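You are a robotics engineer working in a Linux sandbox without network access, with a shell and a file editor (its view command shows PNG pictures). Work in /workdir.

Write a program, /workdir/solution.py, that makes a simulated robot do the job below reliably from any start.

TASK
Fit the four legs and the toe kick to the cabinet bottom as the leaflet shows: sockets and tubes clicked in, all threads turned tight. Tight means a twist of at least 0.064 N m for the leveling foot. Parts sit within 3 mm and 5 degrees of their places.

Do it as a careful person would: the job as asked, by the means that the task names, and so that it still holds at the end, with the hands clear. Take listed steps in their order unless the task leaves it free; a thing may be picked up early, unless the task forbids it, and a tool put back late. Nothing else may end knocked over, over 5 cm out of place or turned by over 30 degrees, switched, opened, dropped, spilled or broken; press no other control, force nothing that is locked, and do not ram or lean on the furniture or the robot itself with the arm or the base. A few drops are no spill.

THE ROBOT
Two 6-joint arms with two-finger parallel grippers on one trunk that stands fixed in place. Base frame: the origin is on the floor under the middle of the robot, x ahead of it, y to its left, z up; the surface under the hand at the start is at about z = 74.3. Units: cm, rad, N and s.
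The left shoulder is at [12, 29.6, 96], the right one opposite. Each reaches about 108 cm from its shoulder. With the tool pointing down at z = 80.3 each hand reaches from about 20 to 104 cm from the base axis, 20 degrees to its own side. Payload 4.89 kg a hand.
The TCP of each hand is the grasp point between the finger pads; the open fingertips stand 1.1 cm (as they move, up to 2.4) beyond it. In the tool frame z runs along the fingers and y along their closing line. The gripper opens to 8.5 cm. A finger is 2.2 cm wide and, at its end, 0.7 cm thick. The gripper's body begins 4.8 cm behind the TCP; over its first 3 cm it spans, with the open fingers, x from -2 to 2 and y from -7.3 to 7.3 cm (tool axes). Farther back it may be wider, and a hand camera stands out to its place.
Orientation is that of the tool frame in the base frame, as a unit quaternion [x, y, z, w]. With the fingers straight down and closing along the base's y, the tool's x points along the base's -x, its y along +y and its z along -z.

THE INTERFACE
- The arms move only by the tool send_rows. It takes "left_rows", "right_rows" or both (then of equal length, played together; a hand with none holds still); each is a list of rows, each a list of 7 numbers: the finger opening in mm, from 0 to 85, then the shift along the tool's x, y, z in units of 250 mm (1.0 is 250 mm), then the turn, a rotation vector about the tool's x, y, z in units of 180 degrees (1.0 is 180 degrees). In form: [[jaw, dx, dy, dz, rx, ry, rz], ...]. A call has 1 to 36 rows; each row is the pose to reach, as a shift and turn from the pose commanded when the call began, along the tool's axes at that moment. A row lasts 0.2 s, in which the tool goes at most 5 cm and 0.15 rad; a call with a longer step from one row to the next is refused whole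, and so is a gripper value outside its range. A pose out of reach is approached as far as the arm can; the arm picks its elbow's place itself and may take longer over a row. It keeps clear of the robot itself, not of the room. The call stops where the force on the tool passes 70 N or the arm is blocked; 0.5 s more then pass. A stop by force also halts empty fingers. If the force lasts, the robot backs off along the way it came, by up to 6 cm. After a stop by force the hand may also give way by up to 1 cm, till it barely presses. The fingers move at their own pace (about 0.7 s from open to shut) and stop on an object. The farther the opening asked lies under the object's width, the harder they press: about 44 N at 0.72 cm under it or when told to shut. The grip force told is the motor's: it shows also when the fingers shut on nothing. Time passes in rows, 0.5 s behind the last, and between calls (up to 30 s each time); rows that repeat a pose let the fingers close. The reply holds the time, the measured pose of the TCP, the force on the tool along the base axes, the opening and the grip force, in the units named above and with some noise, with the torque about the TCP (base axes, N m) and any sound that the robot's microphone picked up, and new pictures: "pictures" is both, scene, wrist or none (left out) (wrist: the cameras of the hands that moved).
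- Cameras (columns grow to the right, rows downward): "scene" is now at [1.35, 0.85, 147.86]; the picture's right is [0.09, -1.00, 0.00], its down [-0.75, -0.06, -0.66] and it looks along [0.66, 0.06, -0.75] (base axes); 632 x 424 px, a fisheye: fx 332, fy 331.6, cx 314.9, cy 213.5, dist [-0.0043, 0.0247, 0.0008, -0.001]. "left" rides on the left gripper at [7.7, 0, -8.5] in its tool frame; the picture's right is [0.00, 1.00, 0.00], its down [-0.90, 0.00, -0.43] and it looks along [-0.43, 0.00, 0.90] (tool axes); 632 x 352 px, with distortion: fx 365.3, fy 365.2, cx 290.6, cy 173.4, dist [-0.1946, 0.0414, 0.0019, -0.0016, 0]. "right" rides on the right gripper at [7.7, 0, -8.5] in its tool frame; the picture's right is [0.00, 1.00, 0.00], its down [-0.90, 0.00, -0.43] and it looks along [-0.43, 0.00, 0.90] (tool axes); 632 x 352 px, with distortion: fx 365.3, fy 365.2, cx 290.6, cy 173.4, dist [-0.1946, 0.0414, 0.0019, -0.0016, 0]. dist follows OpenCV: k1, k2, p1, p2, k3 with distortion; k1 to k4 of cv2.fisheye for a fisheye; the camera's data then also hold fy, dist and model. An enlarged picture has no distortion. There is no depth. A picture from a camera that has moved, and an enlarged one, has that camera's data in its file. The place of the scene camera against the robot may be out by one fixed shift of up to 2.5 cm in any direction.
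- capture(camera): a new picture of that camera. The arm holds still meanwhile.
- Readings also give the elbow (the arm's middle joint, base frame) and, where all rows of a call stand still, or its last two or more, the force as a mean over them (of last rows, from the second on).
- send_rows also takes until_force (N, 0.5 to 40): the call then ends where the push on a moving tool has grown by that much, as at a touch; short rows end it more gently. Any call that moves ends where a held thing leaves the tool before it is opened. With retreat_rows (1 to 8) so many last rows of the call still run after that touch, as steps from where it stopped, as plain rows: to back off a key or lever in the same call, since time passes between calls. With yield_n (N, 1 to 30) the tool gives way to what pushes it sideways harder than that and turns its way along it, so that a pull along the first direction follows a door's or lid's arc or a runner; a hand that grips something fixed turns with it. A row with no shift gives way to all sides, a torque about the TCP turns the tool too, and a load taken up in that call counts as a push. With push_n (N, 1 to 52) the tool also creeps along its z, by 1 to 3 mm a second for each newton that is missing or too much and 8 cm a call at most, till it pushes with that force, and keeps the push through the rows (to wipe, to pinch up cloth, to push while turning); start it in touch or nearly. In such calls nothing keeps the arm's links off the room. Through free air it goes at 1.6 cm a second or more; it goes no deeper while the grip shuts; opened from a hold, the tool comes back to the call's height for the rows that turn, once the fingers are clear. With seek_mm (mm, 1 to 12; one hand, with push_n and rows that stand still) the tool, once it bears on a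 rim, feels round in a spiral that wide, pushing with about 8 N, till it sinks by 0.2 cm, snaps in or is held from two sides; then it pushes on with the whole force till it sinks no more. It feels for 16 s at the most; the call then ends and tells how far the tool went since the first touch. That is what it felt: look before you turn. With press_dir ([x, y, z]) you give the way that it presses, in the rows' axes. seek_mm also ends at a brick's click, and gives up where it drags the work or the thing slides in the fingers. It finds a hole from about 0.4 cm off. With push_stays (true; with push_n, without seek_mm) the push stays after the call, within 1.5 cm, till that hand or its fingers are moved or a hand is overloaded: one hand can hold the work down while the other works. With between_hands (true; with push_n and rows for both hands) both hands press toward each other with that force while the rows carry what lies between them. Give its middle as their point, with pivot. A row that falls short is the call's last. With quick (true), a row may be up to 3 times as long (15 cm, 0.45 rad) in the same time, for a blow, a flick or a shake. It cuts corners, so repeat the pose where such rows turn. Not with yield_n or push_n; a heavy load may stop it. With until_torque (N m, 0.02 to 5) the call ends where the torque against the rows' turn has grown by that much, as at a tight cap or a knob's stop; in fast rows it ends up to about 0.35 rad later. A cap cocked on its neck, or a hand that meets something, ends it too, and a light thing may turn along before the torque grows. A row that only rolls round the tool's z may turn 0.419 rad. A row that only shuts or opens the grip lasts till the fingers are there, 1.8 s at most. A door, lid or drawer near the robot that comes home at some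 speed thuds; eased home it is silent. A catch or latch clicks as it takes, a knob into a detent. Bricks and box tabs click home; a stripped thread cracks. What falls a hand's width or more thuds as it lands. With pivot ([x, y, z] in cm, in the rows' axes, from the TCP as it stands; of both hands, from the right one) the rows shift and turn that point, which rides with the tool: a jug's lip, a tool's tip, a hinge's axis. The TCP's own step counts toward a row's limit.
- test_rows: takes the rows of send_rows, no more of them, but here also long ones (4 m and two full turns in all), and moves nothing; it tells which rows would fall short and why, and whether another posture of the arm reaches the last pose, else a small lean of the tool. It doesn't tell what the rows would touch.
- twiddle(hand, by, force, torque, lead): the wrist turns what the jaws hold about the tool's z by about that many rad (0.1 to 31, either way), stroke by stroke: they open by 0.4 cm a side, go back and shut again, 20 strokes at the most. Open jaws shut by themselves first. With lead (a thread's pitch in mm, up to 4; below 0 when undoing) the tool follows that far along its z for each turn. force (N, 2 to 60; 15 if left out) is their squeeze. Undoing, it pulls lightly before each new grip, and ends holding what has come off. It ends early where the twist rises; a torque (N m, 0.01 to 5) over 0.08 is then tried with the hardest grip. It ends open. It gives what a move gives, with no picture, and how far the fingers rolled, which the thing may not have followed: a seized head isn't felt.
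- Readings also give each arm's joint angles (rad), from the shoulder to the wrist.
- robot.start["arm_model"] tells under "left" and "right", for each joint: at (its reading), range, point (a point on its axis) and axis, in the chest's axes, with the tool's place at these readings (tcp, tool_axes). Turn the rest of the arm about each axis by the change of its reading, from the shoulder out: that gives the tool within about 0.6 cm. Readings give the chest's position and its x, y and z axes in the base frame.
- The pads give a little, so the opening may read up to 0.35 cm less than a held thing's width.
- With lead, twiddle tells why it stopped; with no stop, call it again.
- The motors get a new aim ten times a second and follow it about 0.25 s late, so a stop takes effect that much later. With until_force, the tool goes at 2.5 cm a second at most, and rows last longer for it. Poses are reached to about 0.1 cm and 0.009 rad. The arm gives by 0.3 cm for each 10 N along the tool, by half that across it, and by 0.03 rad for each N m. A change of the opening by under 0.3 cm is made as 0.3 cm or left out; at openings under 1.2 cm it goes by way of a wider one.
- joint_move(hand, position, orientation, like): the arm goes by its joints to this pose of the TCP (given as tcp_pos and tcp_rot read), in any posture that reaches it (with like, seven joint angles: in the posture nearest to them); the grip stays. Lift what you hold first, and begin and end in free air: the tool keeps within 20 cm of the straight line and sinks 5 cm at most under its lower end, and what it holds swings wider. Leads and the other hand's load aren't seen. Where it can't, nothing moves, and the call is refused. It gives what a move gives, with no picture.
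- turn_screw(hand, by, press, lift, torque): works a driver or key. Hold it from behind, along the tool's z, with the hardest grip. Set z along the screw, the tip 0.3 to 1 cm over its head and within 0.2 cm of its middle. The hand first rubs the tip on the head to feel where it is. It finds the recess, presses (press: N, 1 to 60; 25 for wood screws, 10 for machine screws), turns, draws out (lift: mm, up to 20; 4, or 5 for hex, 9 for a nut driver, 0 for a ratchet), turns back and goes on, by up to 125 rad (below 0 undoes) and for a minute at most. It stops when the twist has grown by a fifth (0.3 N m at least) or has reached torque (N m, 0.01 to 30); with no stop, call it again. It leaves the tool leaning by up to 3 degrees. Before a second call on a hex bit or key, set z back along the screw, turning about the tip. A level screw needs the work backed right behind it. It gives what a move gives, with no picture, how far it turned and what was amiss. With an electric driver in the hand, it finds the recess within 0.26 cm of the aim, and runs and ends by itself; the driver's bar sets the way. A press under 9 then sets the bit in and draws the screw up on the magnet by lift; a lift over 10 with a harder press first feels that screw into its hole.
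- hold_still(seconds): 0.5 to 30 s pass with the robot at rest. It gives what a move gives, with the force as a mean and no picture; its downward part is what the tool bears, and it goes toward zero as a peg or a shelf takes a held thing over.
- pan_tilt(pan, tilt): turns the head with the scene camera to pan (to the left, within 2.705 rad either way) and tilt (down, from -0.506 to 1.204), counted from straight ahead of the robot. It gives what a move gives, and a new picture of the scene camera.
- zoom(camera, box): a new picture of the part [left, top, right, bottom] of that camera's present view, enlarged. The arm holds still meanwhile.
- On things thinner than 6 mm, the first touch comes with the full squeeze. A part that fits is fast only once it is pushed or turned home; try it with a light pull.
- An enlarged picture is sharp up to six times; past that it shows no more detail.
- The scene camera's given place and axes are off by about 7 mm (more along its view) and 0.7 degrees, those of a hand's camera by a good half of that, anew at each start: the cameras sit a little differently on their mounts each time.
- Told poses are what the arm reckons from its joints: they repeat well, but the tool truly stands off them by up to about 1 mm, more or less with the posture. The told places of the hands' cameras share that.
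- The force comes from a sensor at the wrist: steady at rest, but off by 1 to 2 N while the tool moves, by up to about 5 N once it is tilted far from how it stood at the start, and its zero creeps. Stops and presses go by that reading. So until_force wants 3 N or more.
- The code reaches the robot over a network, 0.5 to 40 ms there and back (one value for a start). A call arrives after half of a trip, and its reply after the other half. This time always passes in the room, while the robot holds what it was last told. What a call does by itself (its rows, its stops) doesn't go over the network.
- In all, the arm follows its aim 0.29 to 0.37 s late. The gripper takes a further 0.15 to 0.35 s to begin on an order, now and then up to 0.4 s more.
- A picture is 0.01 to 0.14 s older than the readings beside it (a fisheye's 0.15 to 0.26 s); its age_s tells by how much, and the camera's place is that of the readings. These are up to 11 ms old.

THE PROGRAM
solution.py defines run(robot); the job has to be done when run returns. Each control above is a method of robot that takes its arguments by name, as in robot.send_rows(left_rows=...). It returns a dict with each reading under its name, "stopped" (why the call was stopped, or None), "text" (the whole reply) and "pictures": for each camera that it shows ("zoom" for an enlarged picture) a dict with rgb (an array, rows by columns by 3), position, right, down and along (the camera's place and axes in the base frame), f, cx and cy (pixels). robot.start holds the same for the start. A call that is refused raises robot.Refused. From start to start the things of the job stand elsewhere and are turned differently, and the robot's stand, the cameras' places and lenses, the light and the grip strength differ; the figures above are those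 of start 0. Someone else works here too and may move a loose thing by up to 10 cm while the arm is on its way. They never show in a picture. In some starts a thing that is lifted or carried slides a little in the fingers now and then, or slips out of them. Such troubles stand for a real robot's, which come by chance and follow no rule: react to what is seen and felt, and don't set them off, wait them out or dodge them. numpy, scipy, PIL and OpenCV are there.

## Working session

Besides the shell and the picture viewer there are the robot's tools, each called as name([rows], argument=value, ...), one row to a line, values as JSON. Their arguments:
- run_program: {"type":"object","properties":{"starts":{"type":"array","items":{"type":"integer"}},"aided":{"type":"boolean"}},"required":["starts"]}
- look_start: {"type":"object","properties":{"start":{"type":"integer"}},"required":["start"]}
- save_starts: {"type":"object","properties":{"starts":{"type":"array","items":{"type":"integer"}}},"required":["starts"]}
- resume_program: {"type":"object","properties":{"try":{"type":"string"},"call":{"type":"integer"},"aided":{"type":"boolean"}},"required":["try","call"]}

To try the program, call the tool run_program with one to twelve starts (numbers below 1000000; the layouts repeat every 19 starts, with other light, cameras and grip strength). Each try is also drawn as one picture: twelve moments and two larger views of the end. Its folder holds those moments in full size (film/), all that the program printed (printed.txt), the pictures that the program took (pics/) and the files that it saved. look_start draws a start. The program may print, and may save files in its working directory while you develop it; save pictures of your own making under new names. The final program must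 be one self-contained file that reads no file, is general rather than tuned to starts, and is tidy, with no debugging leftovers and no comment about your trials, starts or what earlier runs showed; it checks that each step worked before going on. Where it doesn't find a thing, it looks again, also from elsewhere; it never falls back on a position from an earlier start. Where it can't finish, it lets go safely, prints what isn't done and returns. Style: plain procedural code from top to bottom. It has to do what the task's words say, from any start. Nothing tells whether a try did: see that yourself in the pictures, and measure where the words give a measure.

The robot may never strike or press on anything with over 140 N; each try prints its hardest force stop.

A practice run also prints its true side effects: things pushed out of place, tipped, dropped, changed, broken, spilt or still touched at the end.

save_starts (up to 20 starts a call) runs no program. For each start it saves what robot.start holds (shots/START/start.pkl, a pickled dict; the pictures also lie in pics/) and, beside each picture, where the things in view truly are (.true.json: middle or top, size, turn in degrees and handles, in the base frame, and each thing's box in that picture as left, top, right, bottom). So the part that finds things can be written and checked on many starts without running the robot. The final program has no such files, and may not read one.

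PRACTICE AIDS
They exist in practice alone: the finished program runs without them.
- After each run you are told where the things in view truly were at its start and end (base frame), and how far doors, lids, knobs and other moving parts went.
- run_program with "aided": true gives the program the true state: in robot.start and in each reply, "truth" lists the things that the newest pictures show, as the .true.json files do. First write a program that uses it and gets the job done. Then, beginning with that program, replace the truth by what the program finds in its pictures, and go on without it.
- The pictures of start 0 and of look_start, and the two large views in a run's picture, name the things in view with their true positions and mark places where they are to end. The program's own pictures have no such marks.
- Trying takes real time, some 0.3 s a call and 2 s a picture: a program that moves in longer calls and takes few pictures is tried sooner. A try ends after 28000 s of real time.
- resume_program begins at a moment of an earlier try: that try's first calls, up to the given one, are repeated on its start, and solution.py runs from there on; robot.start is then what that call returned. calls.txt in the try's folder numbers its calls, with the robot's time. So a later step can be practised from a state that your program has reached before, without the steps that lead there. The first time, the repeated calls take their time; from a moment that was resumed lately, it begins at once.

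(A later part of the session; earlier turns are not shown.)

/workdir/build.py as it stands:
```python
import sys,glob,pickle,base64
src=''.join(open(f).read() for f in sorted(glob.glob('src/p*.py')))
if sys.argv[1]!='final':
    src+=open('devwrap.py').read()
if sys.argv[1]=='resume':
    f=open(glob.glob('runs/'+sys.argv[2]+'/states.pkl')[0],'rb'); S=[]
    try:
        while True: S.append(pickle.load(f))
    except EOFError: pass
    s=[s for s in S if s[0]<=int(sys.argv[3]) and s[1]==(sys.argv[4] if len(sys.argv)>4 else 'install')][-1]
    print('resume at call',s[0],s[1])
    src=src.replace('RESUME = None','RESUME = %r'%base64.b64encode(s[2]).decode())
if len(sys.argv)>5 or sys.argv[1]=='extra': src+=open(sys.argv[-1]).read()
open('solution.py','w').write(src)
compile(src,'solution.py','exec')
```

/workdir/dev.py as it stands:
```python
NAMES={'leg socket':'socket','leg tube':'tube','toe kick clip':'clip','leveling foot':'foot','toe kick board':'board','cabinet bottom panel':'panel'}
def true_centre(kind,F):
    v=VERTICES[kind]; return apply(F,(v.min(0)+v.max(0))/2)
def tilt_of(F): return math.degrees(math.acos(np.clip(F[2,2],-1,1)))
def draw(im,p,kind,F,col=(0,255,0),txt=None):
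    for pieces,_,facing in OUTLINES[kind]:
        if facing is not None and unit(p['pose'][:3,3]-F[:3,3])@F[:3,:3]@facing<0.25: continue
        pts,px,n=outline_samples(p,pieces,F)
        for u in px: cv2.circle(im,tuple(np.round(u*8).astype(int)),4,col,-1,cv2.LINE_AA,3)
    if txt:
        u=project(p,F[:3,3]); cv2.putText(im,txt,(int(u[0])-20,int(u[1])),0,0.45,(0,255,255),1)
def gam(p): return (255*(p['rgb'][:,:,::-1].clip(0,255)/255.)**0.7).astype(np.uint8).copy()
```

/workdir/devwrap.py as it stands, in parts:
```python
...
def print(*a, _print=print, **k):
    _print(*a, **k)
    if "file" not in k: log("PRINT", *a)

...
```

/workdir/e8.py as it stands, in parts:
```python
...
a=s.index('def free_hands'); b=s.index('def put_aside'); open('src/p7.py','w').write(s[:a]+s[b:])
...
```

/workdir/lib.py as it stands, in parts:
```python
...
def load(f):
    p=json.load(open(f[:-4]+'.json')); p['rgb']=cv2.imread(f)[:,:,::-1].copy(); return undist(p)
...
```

View /workdir/runs/032_start107/film.png

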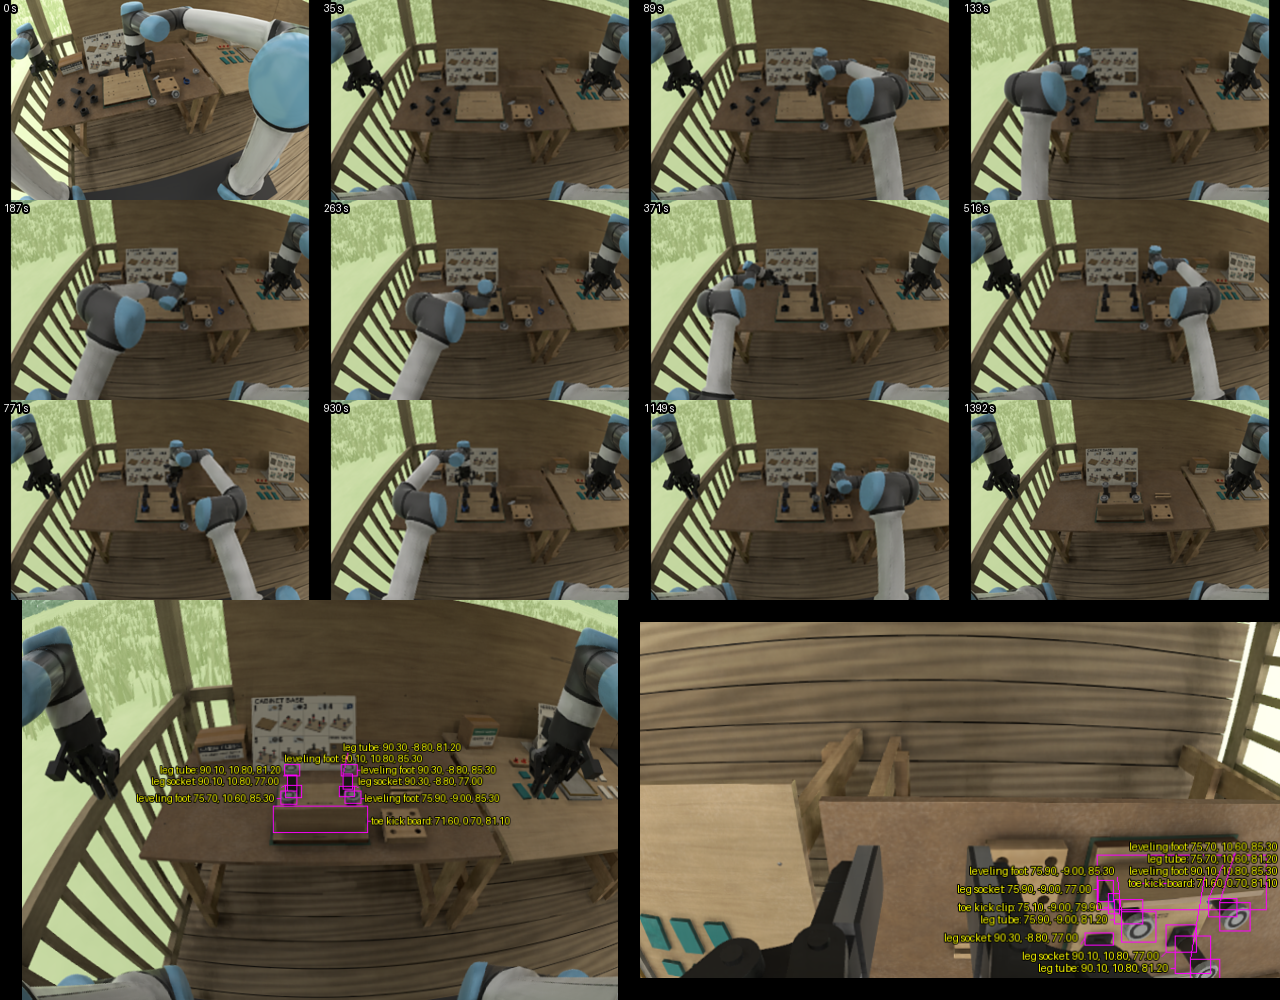

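```bash
cd /workdir && ls runs/032_start107 && ls runs/032_start107/pics | wc -l && cut -c1-170 runs/032_start107/calls.txt | awk '{print}' | sed -n 170,330p
```

```text
calls.txt
film
film.png
pics
printed.txt
solution.py
184
170 352.4 s send_rows
171 353.5 s send_rows
172 355.3 s send_rows
173 356.4 s send_rows
174 361.4 s send_rows
175 361.4 s capture
176 365.6 s send_rows
177 368.1 s send_rows
178 369.8 s send_rows
179 371.0 s send_rows
180 371.0 s capture
181 375.7 s send_rows
182 380.4 s send_rows
183 382.4 s send_rows
184 385.0 s send_rows
185 386.7 s send_rows
186 387.7 s send_rows
187 392.2 s send_rows
188 392.2 s capture
189 396.0 s send_rows
190 398.2 s send_rows
191 399.9 s send_rows
192 404.4 s send_rows
193 404.4 s capture
194 407.7 s send_rows
195 412.4 s send_rows
196 414.0 s send_rows
197 415.7 s send_rows
198 416.7 s send_rows
199 417.8 s send_rows
200 419.2 s send_rows
201 420.2 s send_rows
202 425.0 s send_rows
203 430.4 s send_rows
204 431.9 s send_rows
205 431.9 s capture
206 434.8 s send_rows
207 437.2 s send_rows
208 439.3 s send_rows
209 444.0 s send_rows
210 446.4 s send_rows
211 446.4 s capture
212 448.9 s send_rows
213 450.0 s send_rows
214 451.1 s send_rows
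215 452.1 s send_rows
216 454.6 s send_rows
217 460.1 s send_rows
218 461.5 s send_rows
219 462.6 s send_rows
220 466.3 s send_rows
221 466.3 s capture
222 470.9 s send_rows
223 470.9 s capture
224 475.2 s send_rows
225 475.2 s capture
226 479.8 s send_rows
227 479.8 s capture
228 484.2 s send_rows
229 484.2 s capture
230 489.0 s send_rows
231 489.0 s capture
232 493.3 s send_rows
233 493.3 s capture
234 498.3 s send_rows
235 498.3 s capture
236 502.6 s send_rows
237 502.7 s capture
238 507.4 s send_rows
239 507.4 s capture
240 511.7 s send_rows
241 511.7 s capture
242 516.3 s send_rows
243 516.4 s capture
244 520.4 s send_rows
245 520.5 s capture
246 525.0 s send_rows
247 525.0 s capture
248 529.3 s send_rows
249 529.3 s capture
250 534.0 s send_rows
251 534.0 s capture
252 538.3 s send_rows
253 538.3 s capture
254 543.0 s send_rows
255 543.0 s capture
256 547.1 s send_rows
257 547.1 s capture
258 551.7 s send_rows
259 551.7 s capture
260 555.8 s send_rows
261 555.8 s capture
262 560.5 s send_rows
263 560.5 s capture
264 564.8 s send_rows
265 564.8 s capture
266 569.5 s send_rows
267 569.5 s capture
268 573.8 s send_rows
269 573.8 s capture
270 578.7 s send_rows
271 578.7 s capture
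272 583.0 s send_rows
273 583.0 s capture
274 587.8 s send_rows
275 587.8 s capture
276 590.6 s send_rows
277 595.2 s send_rows
278 596.3 s send_rows
279 596.3 s zoom
280 596.3 s zoom
281 596.4 s zoom
282 604.2 s send_rows
283 604.2 s capture
284 608.7 s send_rows
285 608.7 s capture
286 611.2 s send_rows
287 611.2 s capture
288 614.0 s send_rows
289 616.5 s send_rows
290 618.8 s send_rows
291 623.5 s send_rows
292 627.4 s send_rows
293 627.4 s capture
294 630.3 s send_rows
295 631.3 s send_rows
296 636.0 s send_rows
297 637.5 s send_rows
298 657.6 s send_rows
299 658.6 s send_rows
300 660.5 s send_rows
301 661.5 s send_rows
302 667.3 s send_rows
303 668.1 s send_rows
304 668.1 s capture
305 671.7 s send_rows
306 674.1 s send_rows
307 676.4 s send_rows
308 681.1 s send_rows
309 683.2 s send_rows
310 683.2 s capture
311 685.7 s send_rows
312 686.8 s send_rows
313 687.8 s send_rows
314 688.9 s send_rows
315 692.1 s send_rows
316 694.1 s send_rows
317 695.6 s send_rows
318 698.6 s send_rows
319 699.7 s send_rows
320 700.8 s send_rows
321 771.4 s twiddle
322 776.0 s send_rows
323 777.2 s send_rows
324 781.9 s send_rows
325 783.8 s send_rows
326 790.0 s send_rows
327 792.1 s send_rows
328 795.9 s send_rows
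329 797.0 s send_rows
330 798.6 s send_rows
```

```bash
cd /workdir && ls runs/032_start107/pics | tr '\n' ' ' | cut -c1-2500; cat src/p2.py
```

```text
000_left.json 000_left.png 000_right.json 000_right.png 000_scene.json 000_scene.png 003_scene.json 003_scene.png 004_zoom.json 004_zoom.png 005_scene.json 005_scene.png 006_zoom.json 006_zoom.png 007_zoom.json 007_zoom.png 010_left.json 010_left.png 012_left.json 012_left.png 015_left.json 015_left.png 017_left.json 017_left.png 020_left.json 020_left.png 027_right.json 027_right.png 029_right.json 029_right.png 032_right.json 032_right.png 034_right.json 034_right.png 037_right.json 037_right.png 039_zoom.json 039_zoom.png 040_zoom.json 040_zoom.png 041_zoom.json 041_zoom.png 045_right.json 045_right.png 053_right.json 053_right.png 074_left.json 074_left.png 082_left.json 082_left.png 096_left.json 096_left.png 104_left.json 104_left.png 119_left.json 119_left.png 126_left.json 126_left.png 141_left.json 141_left.png 148_left.json 148_left.png 165_left.json 165_left.png 172_left.json 172_left.png 185_left.json 185_left.png 192_left.json 192_left.png 208_left.json 208_left.png 214_left.json 214_left.png 223_left.json 223_left.png 228_left.json 228_left.png 241_right.json 241_right.png 248_right.json 248_right.png 259_right.json 259_right.png 261_right.json 261_right.png 263_right.json 263_right.png 265_right.json 265_right.png 267_right.json 267_right.png 270_right.json 270_right.png 272_right.json 272_right.png 274_right.json 274_right.png 276_right.json 276_right.png 278_right.json 278_right.png 280_right.json 280_right.png 283_right.json 283_right.png 285_right.json 285_right.png 287_right.json 287_right.png 289_right.json 289_right.png 291_right.json 291_right.png 293_right.json 293_right.png 295_right.json 295_right.png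 298_right.json 298_right.png 300_right.json 300_right.png 302_right.json 302_right.png 304_right.json 304_right.png 306_right.json 306_right.png 308_right.json 308_right.png 310_right.json 310_right.png 313_right.json 313_right.png 315_right.json 315_right.png 317_right.json 317_right.png 321_zoom.json 321_zoom.png 322_zoom.json 322_zoom.png 323_zoom.json 323_zoom.png 325_right.json 325_right.png 327_right.json 327_right.png 330_right.json 330_right.png 336_right.json 336_right.png 348_right.json 348_right.png 354_right.json 354_right.png 392_left.json 392_left.png 398_left.json 398_left.png 431_right.json 431_right.png 437_right.json 437_right.png 464_right.json 464_right.png 470_right.json 470_right.png 480_left.json 480_left.png 485_left.json 485_left.png 516_right.json 516_right.png 518_right.json 518_right.png 528_right.json 528


# ---------------------------------------------------------------- pictures

def camera_pose(view):
    return pose(view["position"], np.array([view["right"], view["down"], view["along"]]).T)


def make_picture(view, camera, mount=np.eye(4)):
    """An undistorted picture with its corrected camera pose; mount corrects the told one."""
    rgb = cv2.GaussianBlur(view["rgb"].astype(np.float32), (0, 0), 0.7)
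    light, told = cv2.GaussianBlur(view["rgb"].astype(np.float32) ** 2, (0, 0), 0.7), camera_pose(view)
    return {"camera": camera, "rgb": rgb, "told": told, "pose": told @ mount, "f": view["f"],
            "centre": np.array([view["cx"], view["cy"]]), "light": light, "glow": 2 * cv2.GaussianBlur(light, (0, 0), 5) + 1200,
            "hidden": np.zeros(rgb.shape[:2], bool)}


def project(picture, points):
    local = apply(inverse(picture["pose"]), points)
    return local[..., :2] / np.maximum(local[..., 2:], 0.5) * picture["f"] + picture["centre"]


def depth_of(picture, points):
    return (points - picture["pose"][:3, 3]) @ picture["pose"][:3, 2]


def on_level(picture, pixels, level):
    """Where the rays through pixels meet a horizontal plane."""
    flat = (np.asarray(pixels, float) - picture["centre"]) / picture["f"]
    rays = flat @ picture["pose"][:3, :2].T + picture["pose"][:3, 2]
    eye = picture["pose"][:3, 3]
    return eye + rays * ((level - eye[2]) / np.minimum(rays[..., 2:], -1e-3))


def sample(image, pixels, outside=0):
    pixels = np.atleast_2d(pixels).astype(np.float32)
    grid = pixels.reshape(len(pixels), -1, 2)
    values = cv2.remap(np.asarray(image, np.float32), grid, None, cv2.INTER_LINEAR, borderValue=(outside,) * 3)
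    return values.reshape(pixels.shape[:-1] + image.shape[2:])


def drawn(outlines, shape):
    mask = np.zeros(shape, np.uint8)
    for pixels in outlines:
        cv2.fillConvexPoly(mask, cv2.convexHull(np.round(pixels * 8).astype(np.int32)), 1, shift=3)
    return mask


def silhouette(picture, pieces, frame):
    return drawn([project(picture, apply(frame, piece)) for piece in pieces], picture["hidden"].shape)


def round_kernel(radius):
    size = 2 * int(max(round(radius), 1)) + 1
    return cv2.getStructuringElement(cv2.MORPH_ELLIPSE, (size, size))


def hide(picture, pieces, frame, margin=0.15):
    """The same picture with a known thing in the foreground masked."""
    scale = picture["f"] / max(depth_of(picture, frame[:3, 3]), 8)
    mask = cv2.dilate(silhouette(picture, pieces, frame), round_kernel(margin * scale))
    return dict(picture, hidden=picture["hidden"] | (mask > 0))


def colour_masks(picture):
    """Grey, blue and light wooden areas, told apart from the prevailing wood colour."""
    if "masks" not in picture:
        red, green, blue = np.moveaxis(np.log(cv2.GaussianBlur(picture["rgb"], (0, 0), 1.0) + 6), 2, 0)
        free = ~picture["hidden"]
        cold, verdant = blue - red, green - (red + blue) / 2
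        cold, verdant = cold - np.percentile(cold[free], 35), verdant - np.median(verdant[free])
        wood = (cold < 0.14) & free
        light = np.exp(green - np.percentile(green[wood], 30))
        picture["masks"] = {"grey": (cold > 0.15) & (cold < 0.65) & (verdant < 0.1),
                            "blue": (cold > 0.6) & (verdant < 0.15), "light": light}
    return picture["masks"]


# ---------------------------------------------------------------- fitting outlines

def outline_samples(picture, pieces, frame):
    """Points on the visible outline of convex pieces, their pixels and outward directions."""
    points, steps = [], []
    for piece in pieces:
        corners = apply(frame, piece)
        order = cv2.convexHull(project(picture, corners).astype(np.float32), returnPoints=False).ravel()
        ring = corners[np.append(order, order[0])]
        run = np.append(0, np.cumsum(length(np.diff(ring, axis=0))))
        spacing = max(0.2, run[-1] / 160)
        marks = np.arange(spacing / 2, run[-1], spacing)
        edge = np.searchsorted(run, marks) - 1
        step = unit(ring[edge + 1] - ring[edge])
        points.append(ring[edge] + step * (marks - run[edge])[:, None])
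        steps.append(step)
    points, steps = np.vstack(points), np.vstack(steps)
    pixels = project(picture, points)
    outward = unit(project(picture, points + 0.05 * steps) - pixels)[:, ::-1] * [1, -1]
    own = silhouette(picture, pieces, frame)
    keep = (depth_of(picture, points) > 4) & (sample(own, pixels + 2 * outward) < 0.5)
    for side in (-4, 0, 4):
        keep &= sample(picture["hidden"], pixels + side * outward, outside=1) < 0.01
    return points[keep], pixels[keep], outward[keep]


def edge_matches(picture, outline, frame, search):
    """For each outline point, the plane through the camera and the edge found near it."""
    pieces, colour, facing = outline
    eye = picture["pose"][:3, 3]
    if facing is not None and unit(eye - apply(frame, pieces[0].mean(0))) @ frame[:3, :3] @ facing < 0.25:
        return None
    points, pixels, outward = outline_samples(picture, pieces, frame)
    if len(points) < 3:
        return None
    scale = picture["f"] / depth_of(picture, points)
    reach = np.maximum(search * scale, 3)[:, None]
    offsets = np.arange(-int(reach.max()) - 2, int(reach.max()) + 3)
    probes = pixels[:, None] + offsets[:, None] * outward[:, None]
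    profile, glow = sample(picture["light"], probes, outside=np.nan), sample(picture["glow"], probes[:, 1:-1], outside=1)
    profile[sample(picture["hidden"], probes) > 0] = np.nan
    fall = np.nan_to_num((profile[:, :-2] - profile[:, 2:]) / glow @ colour).clip(0)
    offsets = offsets[1:-1]
    best = (fall * np.exp(-0.7 * (offsets / reach) ** 2) * (abs(offsets) <= reach)).argmax(1).clip(1, len(offsets) - 2)
    before, peak, after = (fall[np.arange(len(points)), best + k] for k in (-1, 0, 1))
    offset = offsets[best] + (0.5 * (after - before) / np.maximum(2 * peak - before - after, 1e-3)).clip(-1, 1)
    tangent = ((pixels + offset[:, None] * outward - picture["centre"]) * outward).sum(1) / picture["f"]
    normals = unit(np.c_[outward, -tangent]) @ picture["pose"][:3, :3].T
    gaps = ((eye - points) * normals).sum(1)
    trust = ((peak - 0.02) / 0.06).clip(0, 1) * (peak / np.percentile(peak + 1e-3, 60)).clip(0, 1)
    return np.c_[points, normals, gaps, trust, (peak > 0.04) & (abs(offset) < np.maximum(0.07 * scale, 1))]


def fit(outlines, frame, pictures, spread, pivot, search=0.6, axes=np.eye(3)):
    """Move a pose till its outlines lie on edges; also gives the share of points that do.

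    spread holds how far the pose may be off: three shifts and three turns about the axes.
    """
    stiffness = np.diag(1 / np.square(spread))
    moved = np.zeros(6)
    while True:
        matches = [edge_matches(picture, outline, frame, search) for picture in pictures for outline in outlines]
        matches = [match for match in matches if match is not None]
        if sum(map(len, matches)) < 15:
            return frame, 0.0
        points, normals, gaps, trust, hits = np.split(np.vstack(matches), [3, 6, 7, 8], axis=1)
        if search < 0.1:
            return frame, float(hits.mean())
        gaps, trust, step = gaps.ravel(), trust.ravel(), np.zeros(6)
        slopes = np.hstack([normals @ axes, np.cross(points - pivot, normals) @ axes])
        for softness in (0.5, 0.3, 0.2):
            weights = trust / (1 + ((gaps - slopes @ step) / (softness * search)) ** 2) / 0.06 ** 2
            step = np.linalg.solve(slopes.T * weights @ slopes + stiffness, slopes.T @ (weights * gaps) - stiffness @ moved)
        frame = shifted(turned(frame, Rotation.from_rotvec(axes @ step[3:]).as_matrix(), pivot), axes @ step[:3])
        pivot, moved, search = pivot + axes @ step[:3], moved + step, search * 0.72


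def fit_part(kind, frame, picture, rise=0.02, lean=0.005, search=0.6):
    """Refine a part's pose; rise and lean tell how far it may leave its level."""
    return fit(OUTLINES[kind], frame, [picture], [1, 1, rise, lean, lean, 0.5], middle_of(kind, frame), search)


# ---------------------------------------------------------------- finding things

def guesses(picture, kind, evidence, point, level, stray):
    """For each way a thing can lie, the poses near a point whose shape covers the evidence best.

    The evidence is 1 where a pixel has the thing's colour, -1 where not and 0 where it is hidden.
    """
    size = length(VERTICES[kind] - MIDDLE[kind]).max()
    scale = picture["f"] / depth_of(picture, point)
    inner, step = 26, size * scale / 18
    outer = inner + int(stray * scale / step) + 1
    pixel = project(picture, point)
    grid = np.stack(np.meshgrid(*[np.arange(-outer, outer + 1)] * 2), -1)
    patch = sample(evidence, pixel + grid * step)
    found = []
    for up, count, period, rarity in RESTS[kind]:
        scored = []
        for heading in np.arange(count) * period / count:
            frame = resting(kind, turn(Z, heading) @ levelling(up), point, level)
            middle = middle_of(kind, frame)
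            shape = drawn([(project(picture, apply(frame, piece)) - project(picture, middle)) / step + inner
                           for piece in SHAPE[kind]], (2 * inner + 1,) * 2).astype(np.float32)
            rim = cv2.dilate(shape, round_kernel(2)) - shape
            scores = cv2.matchTemplate(patch, 0.6 * shape / shape.sum() - 0.4 * rim / rim.sum(), cv2.TM_CCORR)
            _, score, _, corner = cv2.minMaxLoc(scores)
            place = on_level(picture, pixel + (np.array(corner) + inner - outer) * step, middle[2])
            scored.append((score, rarity, kind, shifted(frame, place - middle)))
        scored.sort(key=lambda guess: -guess[0])
        found += [(score - rarity - 0.06 * rank, *rest) for rank, (score, *rest) in enumerate(scored[:3])]
    return found


def filled(mask, largest):
    """The mask with its holes closed, up to an area."""
    mask = mask.astype(np.uint8)
    for contour in cv2.findContours(mask, cv2.RETR_LIST, cv2.CHAIN_APPROX_SIMPLE)[0]:
        if cv2.contourArea(contour) < largest:
            cv2.drawContours(mask, [contour], 0, 1, -1)
    return mask > 0


def share_in_sight(picture, kind, frame):
    shape = silhouette(picture, SHAPE[kind], frame) > 0
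    framed = sample(np.ones_like(shape), project(picture, apply(frame, VERTICES[kind]))) > 0
    return framed.mean() * (1 - picture["hidden"][shape].mean()) if shape.any() else 0.0


def cover(picture, kind, frame, evidence):
    """How much of a silhouette has the right colour, and how much of its surroundings has not."""
    shape = silhouette(picture, SHAPE[kind], frame)
    scale = picture["f"] / depth_of(picture, middle_of(kind, frame))
    rim = cv2.dilate(shape, round_kernel(0.6 * scale)) > cv2.dilate(shape, round_kernel(0.15 * scale))
    inside, outside = evidence[shape > 0], evidence[rim]
    return (inside > 0).sum() / max((inside != 0).sum(), 1), (outside < 0).sum() / max((outside != 0).sum(), 1)


def part_evidence(picture, colour):
    scale = picture["f"] / (picture["pose"][2, 3] - state["table"])
    mask = filled(colour_masks(picture)[colour] & ~picture["hidden"], 12 * scale ** 2)
    return np.where(picture["hidden"], 0, 2 * mask - 1).astype(np.float32)


def find_parts(picture):
    """All loose parts that a picture shows on the table around the panel."""
    ground = on_level(picture, np.stack(np.indices(picture["hidden"].shape)[::-1], -1), state["table"] + 1.7)
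    scales = picture["f"] / depth_of(picture, ground)
    near_wall, on_wall = (drawn([project(picture, wall + back * X) for wall in state["walls"]], scales.shape) > 0 for back in (0, 3))
    found, taken = [], on_wall | near_wall & (colour_masks(picture)["light"] > 1.05)
    for colour in ("blue", "grey"):
        evidence = part_evidence(picture, colour) * ~taken
        untried = (evidence > 0) & within_work_area(ground)
        for _ in range(20):
            thickness = cv2.distanceTransform(np.pad(untried, 1).astype(np.uint8), cv2.DIST_L2, 3)[1:-1, 1:-1] / scales
            seed = np.unravel_index(thickness.argmax(), thickness.shape)
            if thickness[seed] < 0.75:
                break
            core = length(ground - ground[seed]) < thickness[seed] + 0.5
            light = np.percentile(colour_masks(picture)["light"][core & untried], 85)
            kinds = ["clip"] if colour == "blue" else ["foot"] * int(light > 0.95) + ["socket", "tube"] * int(light < 1.2)
            part = best_part(picture, kinds, evidence, seed[::-1])
            untried &= ~core
            if part:
                found.append(part)
                taken |= cv2.dilate(silhouette(picture, SHAPE[part["kind"]], part["pose"]), round_kernel(0.1 * scales[seed])) > 0
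                untried &= ~taken
                evidence[taken] = 0
    return found


def within_work_area(points):
    offset = points - state["room"][:3, 3]
    return (offset[..., 0] > -22) & (offset[..., 0] < 42) & (abs(offset[..., 1]) < 58)


def levels_near(point):
    """The heights at which a part may lie near a point."""
    x, y, _ = abs(apply(inverse(state["panel"]), point))
    levels = [state["table"]] * int(x > 12 or y > 13) + [state["table"] + PANEL_HEIGHT] * int(x < 15 and y < 16)
    if state["holder"] is not None and abs(apply(inverse(state["holder"]), point)[:2]).max() < 7.5:
        levels += [state["table"] + HOLDER_HEIGHT - 1.5, state["table"] + HOLDER_HEIGHT]
    return levels


def best_part(picture, kinds, evidence, pixel):
    """The part, if any, that explains the coloured area around a pixel."""
    candidates = []
    for level in levels_near(on_level(picture, pixel, state["table"] + 3)):
        point = on_level(picture, pixel, level + 1.7)
        for kind in kinds:
            candidates += guesses(picture, kind, evidence, point, level, 3.5 if kind == "tube" else 2)

    def rated(kind, rarity, frame, edges):
        inside, clear = cover(picture, kind, frame, evidence)
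        markings = share_on_edges(OUTLINES[kind][1:], frame, picture)
        score = (0.6 * edges + 0.4 * clear) * inside + 0.25 * max(markings - 0.5, 0) - rarity
        return {"kind": kind, "pose": frame, "rarity": rarity, "sight": share_in_sight(picture, kind, frame),
                "score": score if clear > 0.55 else 0, "failures": 0}

    candidates = sorted((guess for guess in candidates if guess[0] > 0.2), key=lambda guess: -guess[0])
    parts = [rated(kind, rarity, *fit_part(kind, frame, picture)) for _, rarity, kind, frame in candidates[:16]]
    if not parts:
        return None
    best = max(parts, key=lambda part: part["score"])
    rise = 0.5 if depth_of(picture, best["pose"][:3, 3]) < 35 else 0.1
    propped = rated(best["kind"], best["rarity"] + 0.1, *fit_part(best["kind"], best["pose"], picture, rise, 0.3))
    raised = bottom_of(best["kind"], propped["pose"]) - bottom_of(best["kind"], best["pose"])
    tipped = length(propped["pose"][2, :3] - best["pose"][2, :3])
    if propped["score"] > best["score"] and raised > -0.3 and (raised > 0.5 or tipped > 0.14):
        best = propped
    return best if best["score"] > (0.62 if best["kind"] == "foot" else 0.5) and best["sight"] > 0.4 else None


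def find_walls(picture):
    """Blocks of room behind large whitish faces: the labels of cartons, and the leaflet, which leans back."""
    scale = picture["f"] / depth_of(picture, state["panel"][:3, 3] + 25 * X)
    grey, light = (colour_masks(picture)[name] for name in ("grey", "light"))
    over_white = cv2.dilate((grey & (light > 0.85)).astype(np.uint8), np.ones((int(4 * scale), 1)), anchor=(0, 0)) > 0
    faces = filled(grey & over_white, 150 * scale ** 2).astype(np.uint8)
    faces = cv2.morphologyEx(faces, cv2.MORPH_OPEN, np.ones((int(3 * scale), int(11 * scale))))
    eye, walls = picture["pose"][:3, 3], []
    for contour in cv2.findContours(faces, cv2.RETR_EXTERNAL, cv2.CHAIN_APPROX_SIMPLE)[0]:
        corners = cv2.approxPolyDP(cv2.convexHull(contour), 1.2 * scale, True)[:, 0].astype(float)
        steps = np.roll(corners, -1, 0) - corners
        bottom = steps[:, 0].argmin()
        left, right = on_level(picture, [corners[bottom] + steps[bottom], corners[bottom]], state["table"])
        middle, along = (left + right) / 2, unit(right - left)
        behind = np.cross(Z, along)
        placed = within_work_area(middle - 8 * X) and middle[0] > state["room"][0, 3] + 12 and behind[0] > 0.7
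        if np.median(light[drawn([corners], faces.shape) > 0]) < 1.05 or length(right - left) < 10 or not placed:
            continue
        rays = on_level(picture, corners, state["table"]) - eye
        axes = np.array([along, behind, Z])
        face = (eye + rays * ((middle - eye) @ behind / (rays @ behind))[:, None] - middle) @ axes.T
        (first, _, _), (last, _, height) = face.min(0), face.max(0)
        if height < 15:
            walls.append(middle + block((first - 4, last + 4), (-3.5, 18), (0, height + 5)) @ axes)
        else:
            walls += [middle + block((first - 1.5, last + 1.5), (back, 18), (0, top)) @ axes
                      for back, top in ((0, 8), (1.7, 15), (3.2, height + 1))]
    return walls


def flat_guesses(picture, kind, level, centre, radius, cell=0.3):
    """Poses, best first, at which the picture shows the bright top of a panel, holder or board."""
    top = OUTLINES[kind][0][0][0]
    half_x, half_y = np.round(top.max(0)[:2] / cell).astype(int)
    count = int(radius / cell) + max(half_x, half_y)
    grid = np.stack([*np.meshgrid(*[np.arange(-count, count + 1) * cell] * 2), np.zeros((2 * count + 1,) * 2)], -1)
    near = length(grid) < radius
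    brightness = np.where(picture["hidden"], np.nan, np.log(picture["rgb"] + 10) @ np.float32(BRIGHT))
    found = []
    for heading in np.arange(0, PI, 0.05):
        frame = pose([centre[0], centre[1], level], turn(Z, heading))
        plan = sample(brightness, project(picture, apply(frame, grid)), outside=np.nan)
        score = 0
        for axis, half, span in ((1, half_x, half_y), (0, half_y, half_x)):
            rise = np.nan_to_num(np.roll(plan, -1, axis) - np.roll(plan, 1, axis))
            across, along = ((1, 3), (1, 2 * span + 1)) if axis else ((3, 1), (2 * span + 1, 1))
            for side in (-1, 1):
                edge = (-side * rise / (0.08 if kind == "board" else 0.25)).clip(-1, 1)
                edge = cv2.dilate(edge, np.ones(across)) if half > 5 else edge
                score = score + np.roll(cv2.blur(edge, along), -side * half, axis) * span / (2 * half_x + 2 * half_y)
        score = np.where(near, score, 0)
        for _ in range(3):
            peak = np.unravel_index(score.argmax(), score.shape)
            found.append((score[peak], frame @ pose(grid[peak] - top[:, 2].max() * Z)))
            score[length(grid - grid[peak]) < 4] = 0
    distinct = []
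    for _, frame in sorted(found, key=lambda guess: -guess[0]):
        if all(length(frame[:3, 3] - other[:3, 3]) > 4 for other in distinct):
            distinct.append(frame)
    return distinct[:4]


def fit_flat(outlines, frame, picture, search=0.6, rise=0.01):
    return fit(outlines, frame, [picture], [2, 2, rise, 1e-4, 1e-4, 0.1], frame[:3, 3], search)


def share_on_edges(outlines, frame, picture):
    return fit(outlines, frame, [picture], [1] * 6, frame[:3, 3], 0.09)[1]


def find_flat(picture, kind, outlines, level, centre, radius, rise=0.01):
    """The panel, holder or board near a point; None if it is not seen."""
    best, best_share = None, 0.4
    for guess in flat_guesses(picture, kind, level, centre, radius):
        for half_turns in (0, 1):
            frame, _ = fit_flat(outlines, guess @ pose(rotation=turn(Z, half_turns * PI)), picture, 0.9, rise)
            share = min(share_on_edges(some, frame, picture) for some in (outlines[:1], outlines[1:] or outlines))
            if share > best_share:
                best, best_share = frame, share
    return best


def hole_spots(picture, panel):
    """Pixels of the middles of small dark spots."""
    radius = 0.4 * picture["f"] / depth_of(picture, panel[:3, 3])
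    red = picture["rgb"][..., 0]
    shade = red / np.maximum(cv2.GaussianBlur(cv2.morphologyEx(red, cv2.MORPH_CLOSE, round_kernel(2.5 * radius)), (0, 0), 3), 1)
    count, labels, boxes, _ = cv2.connectedComponentsWithStats((shade < 0.72).astype(np.uint8))
    spots = []
    for label in range(1, count):
        _, _, width, height, area = boxes[label]
        if 0.25 < area / (PI * radius ** 2) < 3 and area > 0.55 * width * height:
            rows, columns = np.nonzero(cv2.dilate((labels == label).astype(np.uint8), np.ones((3, 3))))
            if not picture["hidden"][rows, columns].any() and 0 < rows.min() and rows.max() < len(red) - 1:
                spots.append(np.average([columns, rows], 1, ((0.9 - shade[rows, columns]) / 0.35).clip(1e-3, 1)))
    return np.reshape(spots, (-1, 2))


def matched_holes(picture, panel):
    """The panel's holes that a picture shows, and their pixels."""
    spots = hole_spots(picture, panel)
    gaps = on_level(picture, spots, panel[2, 3])[:, None] - apply(panel, HOLES)
    shifts = gaps[length(gaps) < 7]
    if len(shifts) == 0:
        return HOLES[:0], spots[:0]
    shift = max(shifts, key=lambda shift: (1 - length(gaps - shift).min(0) / 1.2).clip(0).sum())
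    spot, hole = np.nonzero(length(gaps - shift) < 0.9)
    return HOLES[hole], spots[spot]


def calibrate(pictures, panel, panel_spread, mount_spread):
    """A camera's true mount and the panel's pose, from the holes in several pictures."""
    matches = [(picture, *matched_holes(picture, panel)) for picture in pictures]
    matches = [match for match in matches if len(match[1]) > 8]
    if len(matches) < 0.6 * len(pictures):
        raise Failed("too few of the panel's holes are in sight")

    def unpack(values):
        mount = pose(values[:3], Rotation.from_rotvec(values[3:6]).as_matrix())
        return mount, shifted(panel, values[6:9]) @ pose(rotation=turn(Z, values[9]))

    def misses(values):
        mount, frame = unpack(values)
        return np.concatenate([(project(dict(picture, pose=picture["told"] @ mount), apply(frame, holes)) - spots).ravel()
                               for picture, holes, spots in matches])

    spread = np.concatenate([mount_spread, panel_spread])
    values = np.zeros(10)
    for loss in ("linear", "soft_l1"):
        values = least_squares(lambda values: np.append(misses(values) / 0.4, values / spread), values, loss=loss).x
    if np.median(abs(misses(values))) > 0.6:
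        raise Failed("the panel's holes don't agree between the pictures")
    return unpack(values)
```

```bash
cd /workdir && python3 - <<'E'
import cv2,numpy as np,json
names=[259,261,263,265,267,270,272,325,327]
ims=[]
for n in names:
    im=cv2.imread(f'runs/032_start107/pics/{n}_right.png'); 
    im=(255*(im/255.)**0.7).astype(np.uint8)
    cv2.putText(im,str(n),(5,20),0,0.7,(0,255,255),2); ims.append(im)
    j=json.load(open(f'runs/032_start107/pics/{n}_right.json')); print(n,j['position'],j['along'])
ims=ims[:2]+ims[2:4]+ims[-2:]
cv2.imwrite('tmp/a.png',np.vstack([np.hstack(ims[i:i+2]) for i in (0,2,4)]))
E
```

```text
259 [85.2, -46.69, 100.27] [0.4798, 0.2794, -0.8317]
261 [87.73, -19.78, 90.8] [0.5436, -0.1412, -0.8274]
263 [84.98, -46.69, 100.25] [0.486, 0.2786, -0.8283]
265 [87.88, -19.72, 90.81] [0.5445, -0.1455, -0.8261]
267 [85.21, -46.82, 100.33] [0.481, 0.2814, -0.8304]
270 [87.83, -19.7, 90.81] [0.5396, -0.1433, -0.8297]
272 [85.06, -46.77, 100.17] [0.4876, 0.2796, -0.8271]
325 [85.1, -46.68, 100.26] [0.485, 0.2849, -0.8268]
327 [87.77, -19.78, 90.8] [0.5368, -0.1468, -0.8309]
```

View /workdir/tmp/a.png

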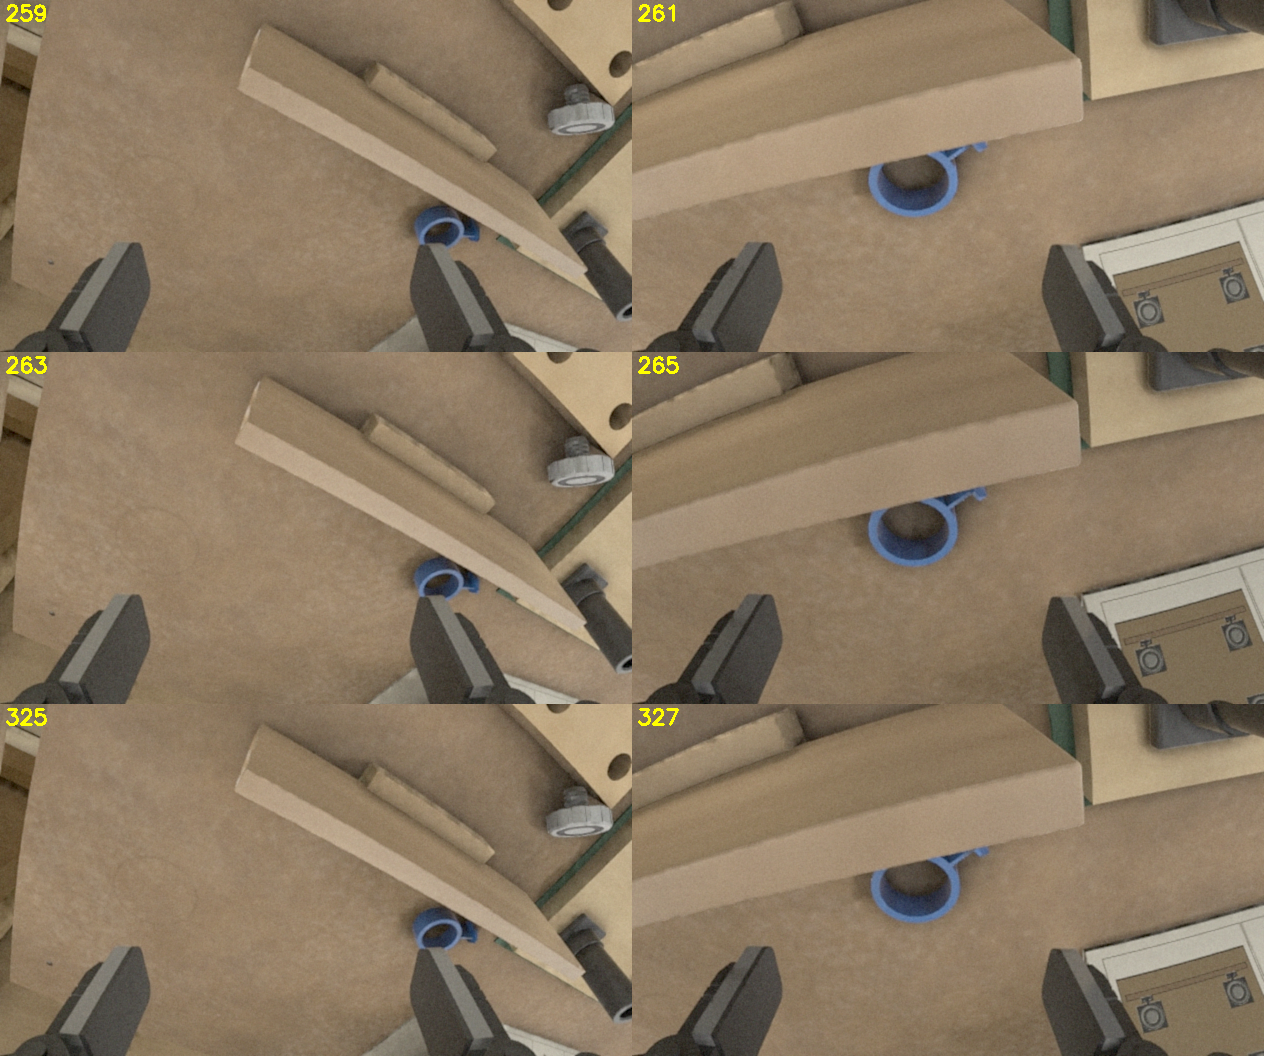

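```bash
cd /workdir && python3 - <<'E'
import glob,re
for d in sorted(glob.glob('runs/0[23]*/calls.txt')):
    L=[l.split()[-1] for l in open(d)]
    # longest run of captures separated only by <=2 send_rows
    best=cur=0; gap=0; at=0
    for i,c in enumerate(L[36:],36):
        if c=='capture':
            cur=cur+1 if gap<=2 else 1; gap=0
            if cur>best: best,at=cur,i
        else: gap+=1
    if best>=4: print(d,best,at,len(L))
E
grep -n "clip" runs/031_start69/dev.txt | head -30 | cut -c1-220; python3 build.py dev
```

```text
runs/021_start1/calls.txt 8 175 500
runs/023_start1/calls.txt 8 175 449
runs/025_start48/calls.txt 7 271 456
runs/028_start54/calls.txt 15 292 1193
runs/028_start61/calls.txt 6 227 496
runs/031_start67/calls.txt 7 240 516
runs/031_start69/calls.txt 4 233 442
runs/032_start104/calls.txt 4 119 532
runs/032_start105/calls.txt 7 244 521
runs/032_start107/calls.txt 28 274 490
4:[36 t64]   saw scene clip 0.93 s1.00 [ 75.47 -41.19  75.15] err[-0.13  0.01 -0.05] tilt0/0 yaw-173.2/96.0
152:[208 t433] ======== install clip (-5.2, -9.8) cpu 18
153:[208 t433] plan ('clip', (-5.2, -9.8)) right 0.7  [ 74.67 -41.29  75.15] None grasp tilt 0.00
154:[212 t445]   saw right clip 0.91 s1.00 [ 75.51 -41.27  75.15] err[-0.09 -0.07 -0.05] tilt0/0 yaw-174.3/96.0
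155:[212 t445] plan ('clip', (-5.2, -9.8)) right 0.7  [ 74.71 -41.34  75.15] right grasp tilt 0.00
158:[218 t460] held clip share 1.00 moved [-0.14 -0.06  0.05] [-0.   0.  -0.2] [70.74 -6.23 94.67] err[ 0.04 -0.03  0.07] tilt0/0 yaw-0.1/-90.0
164:[226 t478] ======== install clip (-5.2, 9.8) cpu 19
165:[228 t482] plan ('clip', (-5.2, 9.8)) right 2.3  [ 98.09 -22.66  75.15] None grasp tilt 0.30
166:[234 t494]   saw right clip 0.77 s1.00 [ 97.66 -21.92  75.15] err[-0.04 -0.12 -0.05] tilt0/0 yaw-63.9/-155.0
167:[234 t494] plan ('clip', (-5.2, 9.8)) right 2.3  [ 98.02 -22.64  75.15] right grasp tilt 0.30
170:[240 t512] held clip share 1.00 moved [-0.17 -0.06  0.02] [-0.   0.1 -5.6] [70.16 12.54 94.2 ] err[-0.04 -0.06  0.1 ] tilt9/9 yaw-6.4/-96.0
260:[421 t1224] clip angle -0.053 [75.25 -8.85 79.87] err[ 0.05 -0.05 -0.03] tilt0/0 yaw-3.5/-93.0
262:[423 t1227] clip angle -0.029 [75.41 10.74 79.87] err[ 0.11 -0.06 -0.03] tilt0/0 yaw-2.1/-92.0
```

run_program(starts=[107])

```text
start 107: the program ran to its end; ended at 1372 s after 479 calls; force stops 0; side effects: none; picture: runs/033_start107/film.png
truly, at the start (base frame, cm): toe kick clip middle [75.6, -41.2, 75.2], turned 96.0 degrees; toe kick clip middle [97.7, -21.8, 75.2], turned -155.0 degrees; toe kick board middle [91.4, -31.5, 79.5], turned -90.0 degrees; leg socket middle [79.8, 48.8, 75.8], turned -58.0 degrees; leg tube middle [85.3, 25.5, 75.7], turned -32.0 degrees; leveling foot middle [61.5, -13.3, 75.7], turned -126.0 degrees; leg socket middle [65.9, 29.2, 75.8], turned 21.0 degrees; leg tube middle [75.7, 34.5, 75.7], turned -21.0 degrees; leveling foot middle [64.7, -28.9, 75.7], turned -32.0 degrees; leg socket middle [75.0, 22.8, 75.8], turned 92.0 degrees; leg tube middle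 [100.9, 16.3, 75.7], turned 112.0 degrees; leveling foot middle [81.9, -21.4, 75.7], turned -84.0 degrees; leg socket middle [98.5, 34.3, 75.8], turned 168.0 degrees; leg tube middle [87.2, 37.7, 75.7], turned 53.0 degrees; leveling foot middle [82.2, -51.8, 75.7], turned 175.0 degrees; cabinet bottom panel middle [81.5, 1.0, 75.2], turned -90.0 degrees
truly, at the end (base frame, cm): toe kick clip middle [75.4, -8.8, 79.9], turned -91.0 degrees; toe kick clip middle [75.3, 10.9, 79.9], turned -89.0 degrees; toe kick board middle [72.1, 1.0, 81.1], turned -90.0 degrees; leg socket middle [90.6, 10.9, 77.0], turned -89.0 degrees; leg tube middle [90.7, -8.7, 81.2], turned 162.0 degrees; leveling foot middle [90.7, -8.7, 85.3], turned 71.0 degrees; leg socket middle [76.2, 10.9, 77.0], turned 0.0 degrees; leg tube middle [90.6, 10.9, 81.2], turned 162.0 degrees; leveling foot middle [90.6, 10.9, 85.3], turned -178.0 degrees; leg socket middle [90.7, -8.7, 77.0], turned 90.0 degrees; leg tube middle [76.2, 10.9, 81.2], turned 152.0 degrees; leveling foot middle [76.2, 10.9, 85.3], turned 80.0 degrees; leg socket middle [76.3, -8.7, 77.0], turned -180.0 degrees; leg tube middle [76.3, -8.7, 81.2], turned 147.0 degrees; leveling foot middle [76.3, -8.7, 85.3], turned 35.0 degrees
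The legs and the toe kick are fitted.
END calls 479 time 1371.8 cpu 47 fitted 14
```

```bash
cd /workdir && grep -n "" runs/033_start107/dev.txt | sed -n '/install clip/,/install foot/p' | cut -c1-230; cat lib.py; cat rep.py | head -40
```

```text
154:[203 t453] ======== install clip (-5.2, -9.8) cpu 28
155:[203 t453] plan ('clip', (-5.2, -9.8)) right 0.7  [ 74.64 -41.2   75.18] None grasp tilt 0.00
156:[207 t464]   saw right clip 0.86 s1.00 [ 75.52 -41.2   75.19] tilt0
157:[207 t464] plan ('clip', (-5.2, -9.8)) right 0.7  [ 74.73 -41.28  75.19] right grasp tilt 0.00
158:[209 t470]     send_rows r {'until_force': 7} [ 74.76 -41.28  76.55] F [-0.4, 0.6, 0.4] T [-0.08, -0.07, 0.02] w 5.92 []
159:[210 t472] picked [ 74.77 -41.27  76.56] w 4.29
160:[213 t479] held clip share 0.84 moved [-0.09  0.04  0.04] [ 0.   0.  -0.9] [71.09 -5.99 94.61] tilt0
161:[213 t479] panel share 0.74 moved [ 0.01  0.05 -0.  ] -0.0015 [81.51  1.22 75.25] tilt0
162:[215 t484]     send_rows r {'until_force': 7} [76.43 -8.67 87.97] F [-0.6, 0.6, 0.2] T [-0.09, -0.04, 0.0] w 4.29 ["stopped in row 11 (right hand): the force on the tool changed by as much as was asked; the commanded pose now 
163:[216 t494]     send_rows r {'push_n': 10, 'seek_mm': 4, 'press_dir': ''} [76.27 -8.73 81.31] F [0.7, 0.0, 0.9] T [-0.01, 0.01, 0.02] w 4.29 ['the right tool went since the first touch: [-0.1, -0.05, -0.06]', 'stopped in row 3 
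164:[216 t494] entered: off goal [-0.16 -0.06  0.07]
165:[216 t494] let go at [-5.29 -9.89  2.67]
166:[218 t497] ======== install clip (-5.2, 9.8) cpu 29
167:[220 t501] plan ('clip', (-5.2, 9.8)) right 2.3  [ 98.03 -22.57  75.18] None grasp tilt 0.30
168:[224 t510] plan ('clip', (-5.2, 9.8)) right 2.3  [ 98.02 -22.57  75.18] None grasp tilt 0.30
169:[228 t517]   saw right clip 0.76 s1.00 [ 97.69 -21.81  75.18] tilt0
170:[228 t517] plan ('clip', (-5.2, 9.8)) right 2.5  [ 98.02 -22.53  75.18] right grasp tilt 0.30
171:[231 t524]     send_rows r {'until_force': 7} [ 97.7  -22.36  76.86] F [-1.4, 1.2, 0.8] T [-0.19, -0.19, -0.03] w 5.92 []
172:[232 t526] picked [ 97.7  -22.36  76.84] w 4.29
173:[235 t534] held clip share 0.94 moved [-0.03  0.07  0.03] [-0.   0.   0.6] [69.82 12.53 94.02] tilt9
174:[235 t534] panel share 0.75 moved [-0.04 -0.01 -0.  ] 0.0020 [81.47  1.21 75.25] tilt0
175:[237 t542]     send_rows r {'until_force': 7} [75.98 10.63 86.6 ] F [0.2, 0.8, 0.9] T [-0.14, 0.09, -0.03] w 4.29 []
176:[237 t542] entered: off goal [ 0.02 -0.01  5.08]
177:[238 t546]     send_rows r {'until_force': 6} [75.91 10.68 81.55] F [-0.1, 0.2, 1.7] T [-0.07, 0.04, 0.01] w 4.29 ["stopped in row 15 (right hand): the force on the tool changed by as much as was asked; the commanded pose now 
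178:[238 t546] let go at [-5.34  9.8   2.63]
179:[240 t548] ======== install foot (9.2, -9.8) cpu 32
import json,time,sys,pickle,glob,os
for f in sorted(glob.glob('src/p*.py')): exec(compile(open(f).read(),f,'exec'))
exec(open('dev.py').read())
np.set_printoptions(precision=2,suppress=True,linewidth=170)
def undist(p):
    im=p['rgb']
    if p.get('dist') is not None and len(p['dist'])==5:
        K=np.array([[p['f'],0,p['cx']],[0,p['fy'],p['cy']],[0,0,1]]); K2=K.copy(); K2[1,1]=p['f']
        im=cv2.undistort(im,K,np.array(p['dist']),None,K2)
    return dict(p,rgb=im)
def load(f):
    p=json.load(open(f[:-4]+'.json')); p['rgb']=cv2.imread(f)[:,:,::-1].copy(); return undist(p)
CAMT=pose([7.7,0,-8.5],np.array([[0,1,0],[-0.902,0,-0.432],[-0.432,0,0.902]]).T)
exec(open('lib.py').read())
import zlib,re
def states(run):
    f=open(f'runs/{run}/states.pkl','rb'); S=[]
    try:
        while True: S.append(pickle.load(f))
    except EOFError: pass
    return S
def restore(s):
    state.clear(); state.update(pickle.loads(zlib.decompress(s[2])))
def picture_at(run,n):
    calls=[int(l.split()[0]) for l in open(f'runs/{run}/calls.txt') if l.split()[-1] in ('capture','zoom','pan_tilt')]
    files=sorted((f for f in glob.glob(f'runs/{run}/pics/*.png') if '/000_' not in f),key=lambda f:int(f.split('/')[-1].split('_')[0]))
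    f=dict(zip(calls[::-1],files[::-1]))[n]; cam=f.split('_')[-1][:-4]
    if cam=='zoom': return make_picture(load(f),'scene',state['mount']['scene'])
    return hide(make_picture(load(f),cam,state['mount'][cam]),finger_pieces(reading(cam,'width')),tool(cam),0.25)
def nearest_truth(kind,F):
    c=true_centre(kind,F) if kind!='panel' else apply(F,[0,0,-0.9])
    T=[t for t in state.get('truth',[]) if NAMES.get(t['name'])==kind]
    if not T: return c*np.nan,None
    t=min(T,key=lambda t:length(c-t['centre'])); return c-t['centre'],t
```

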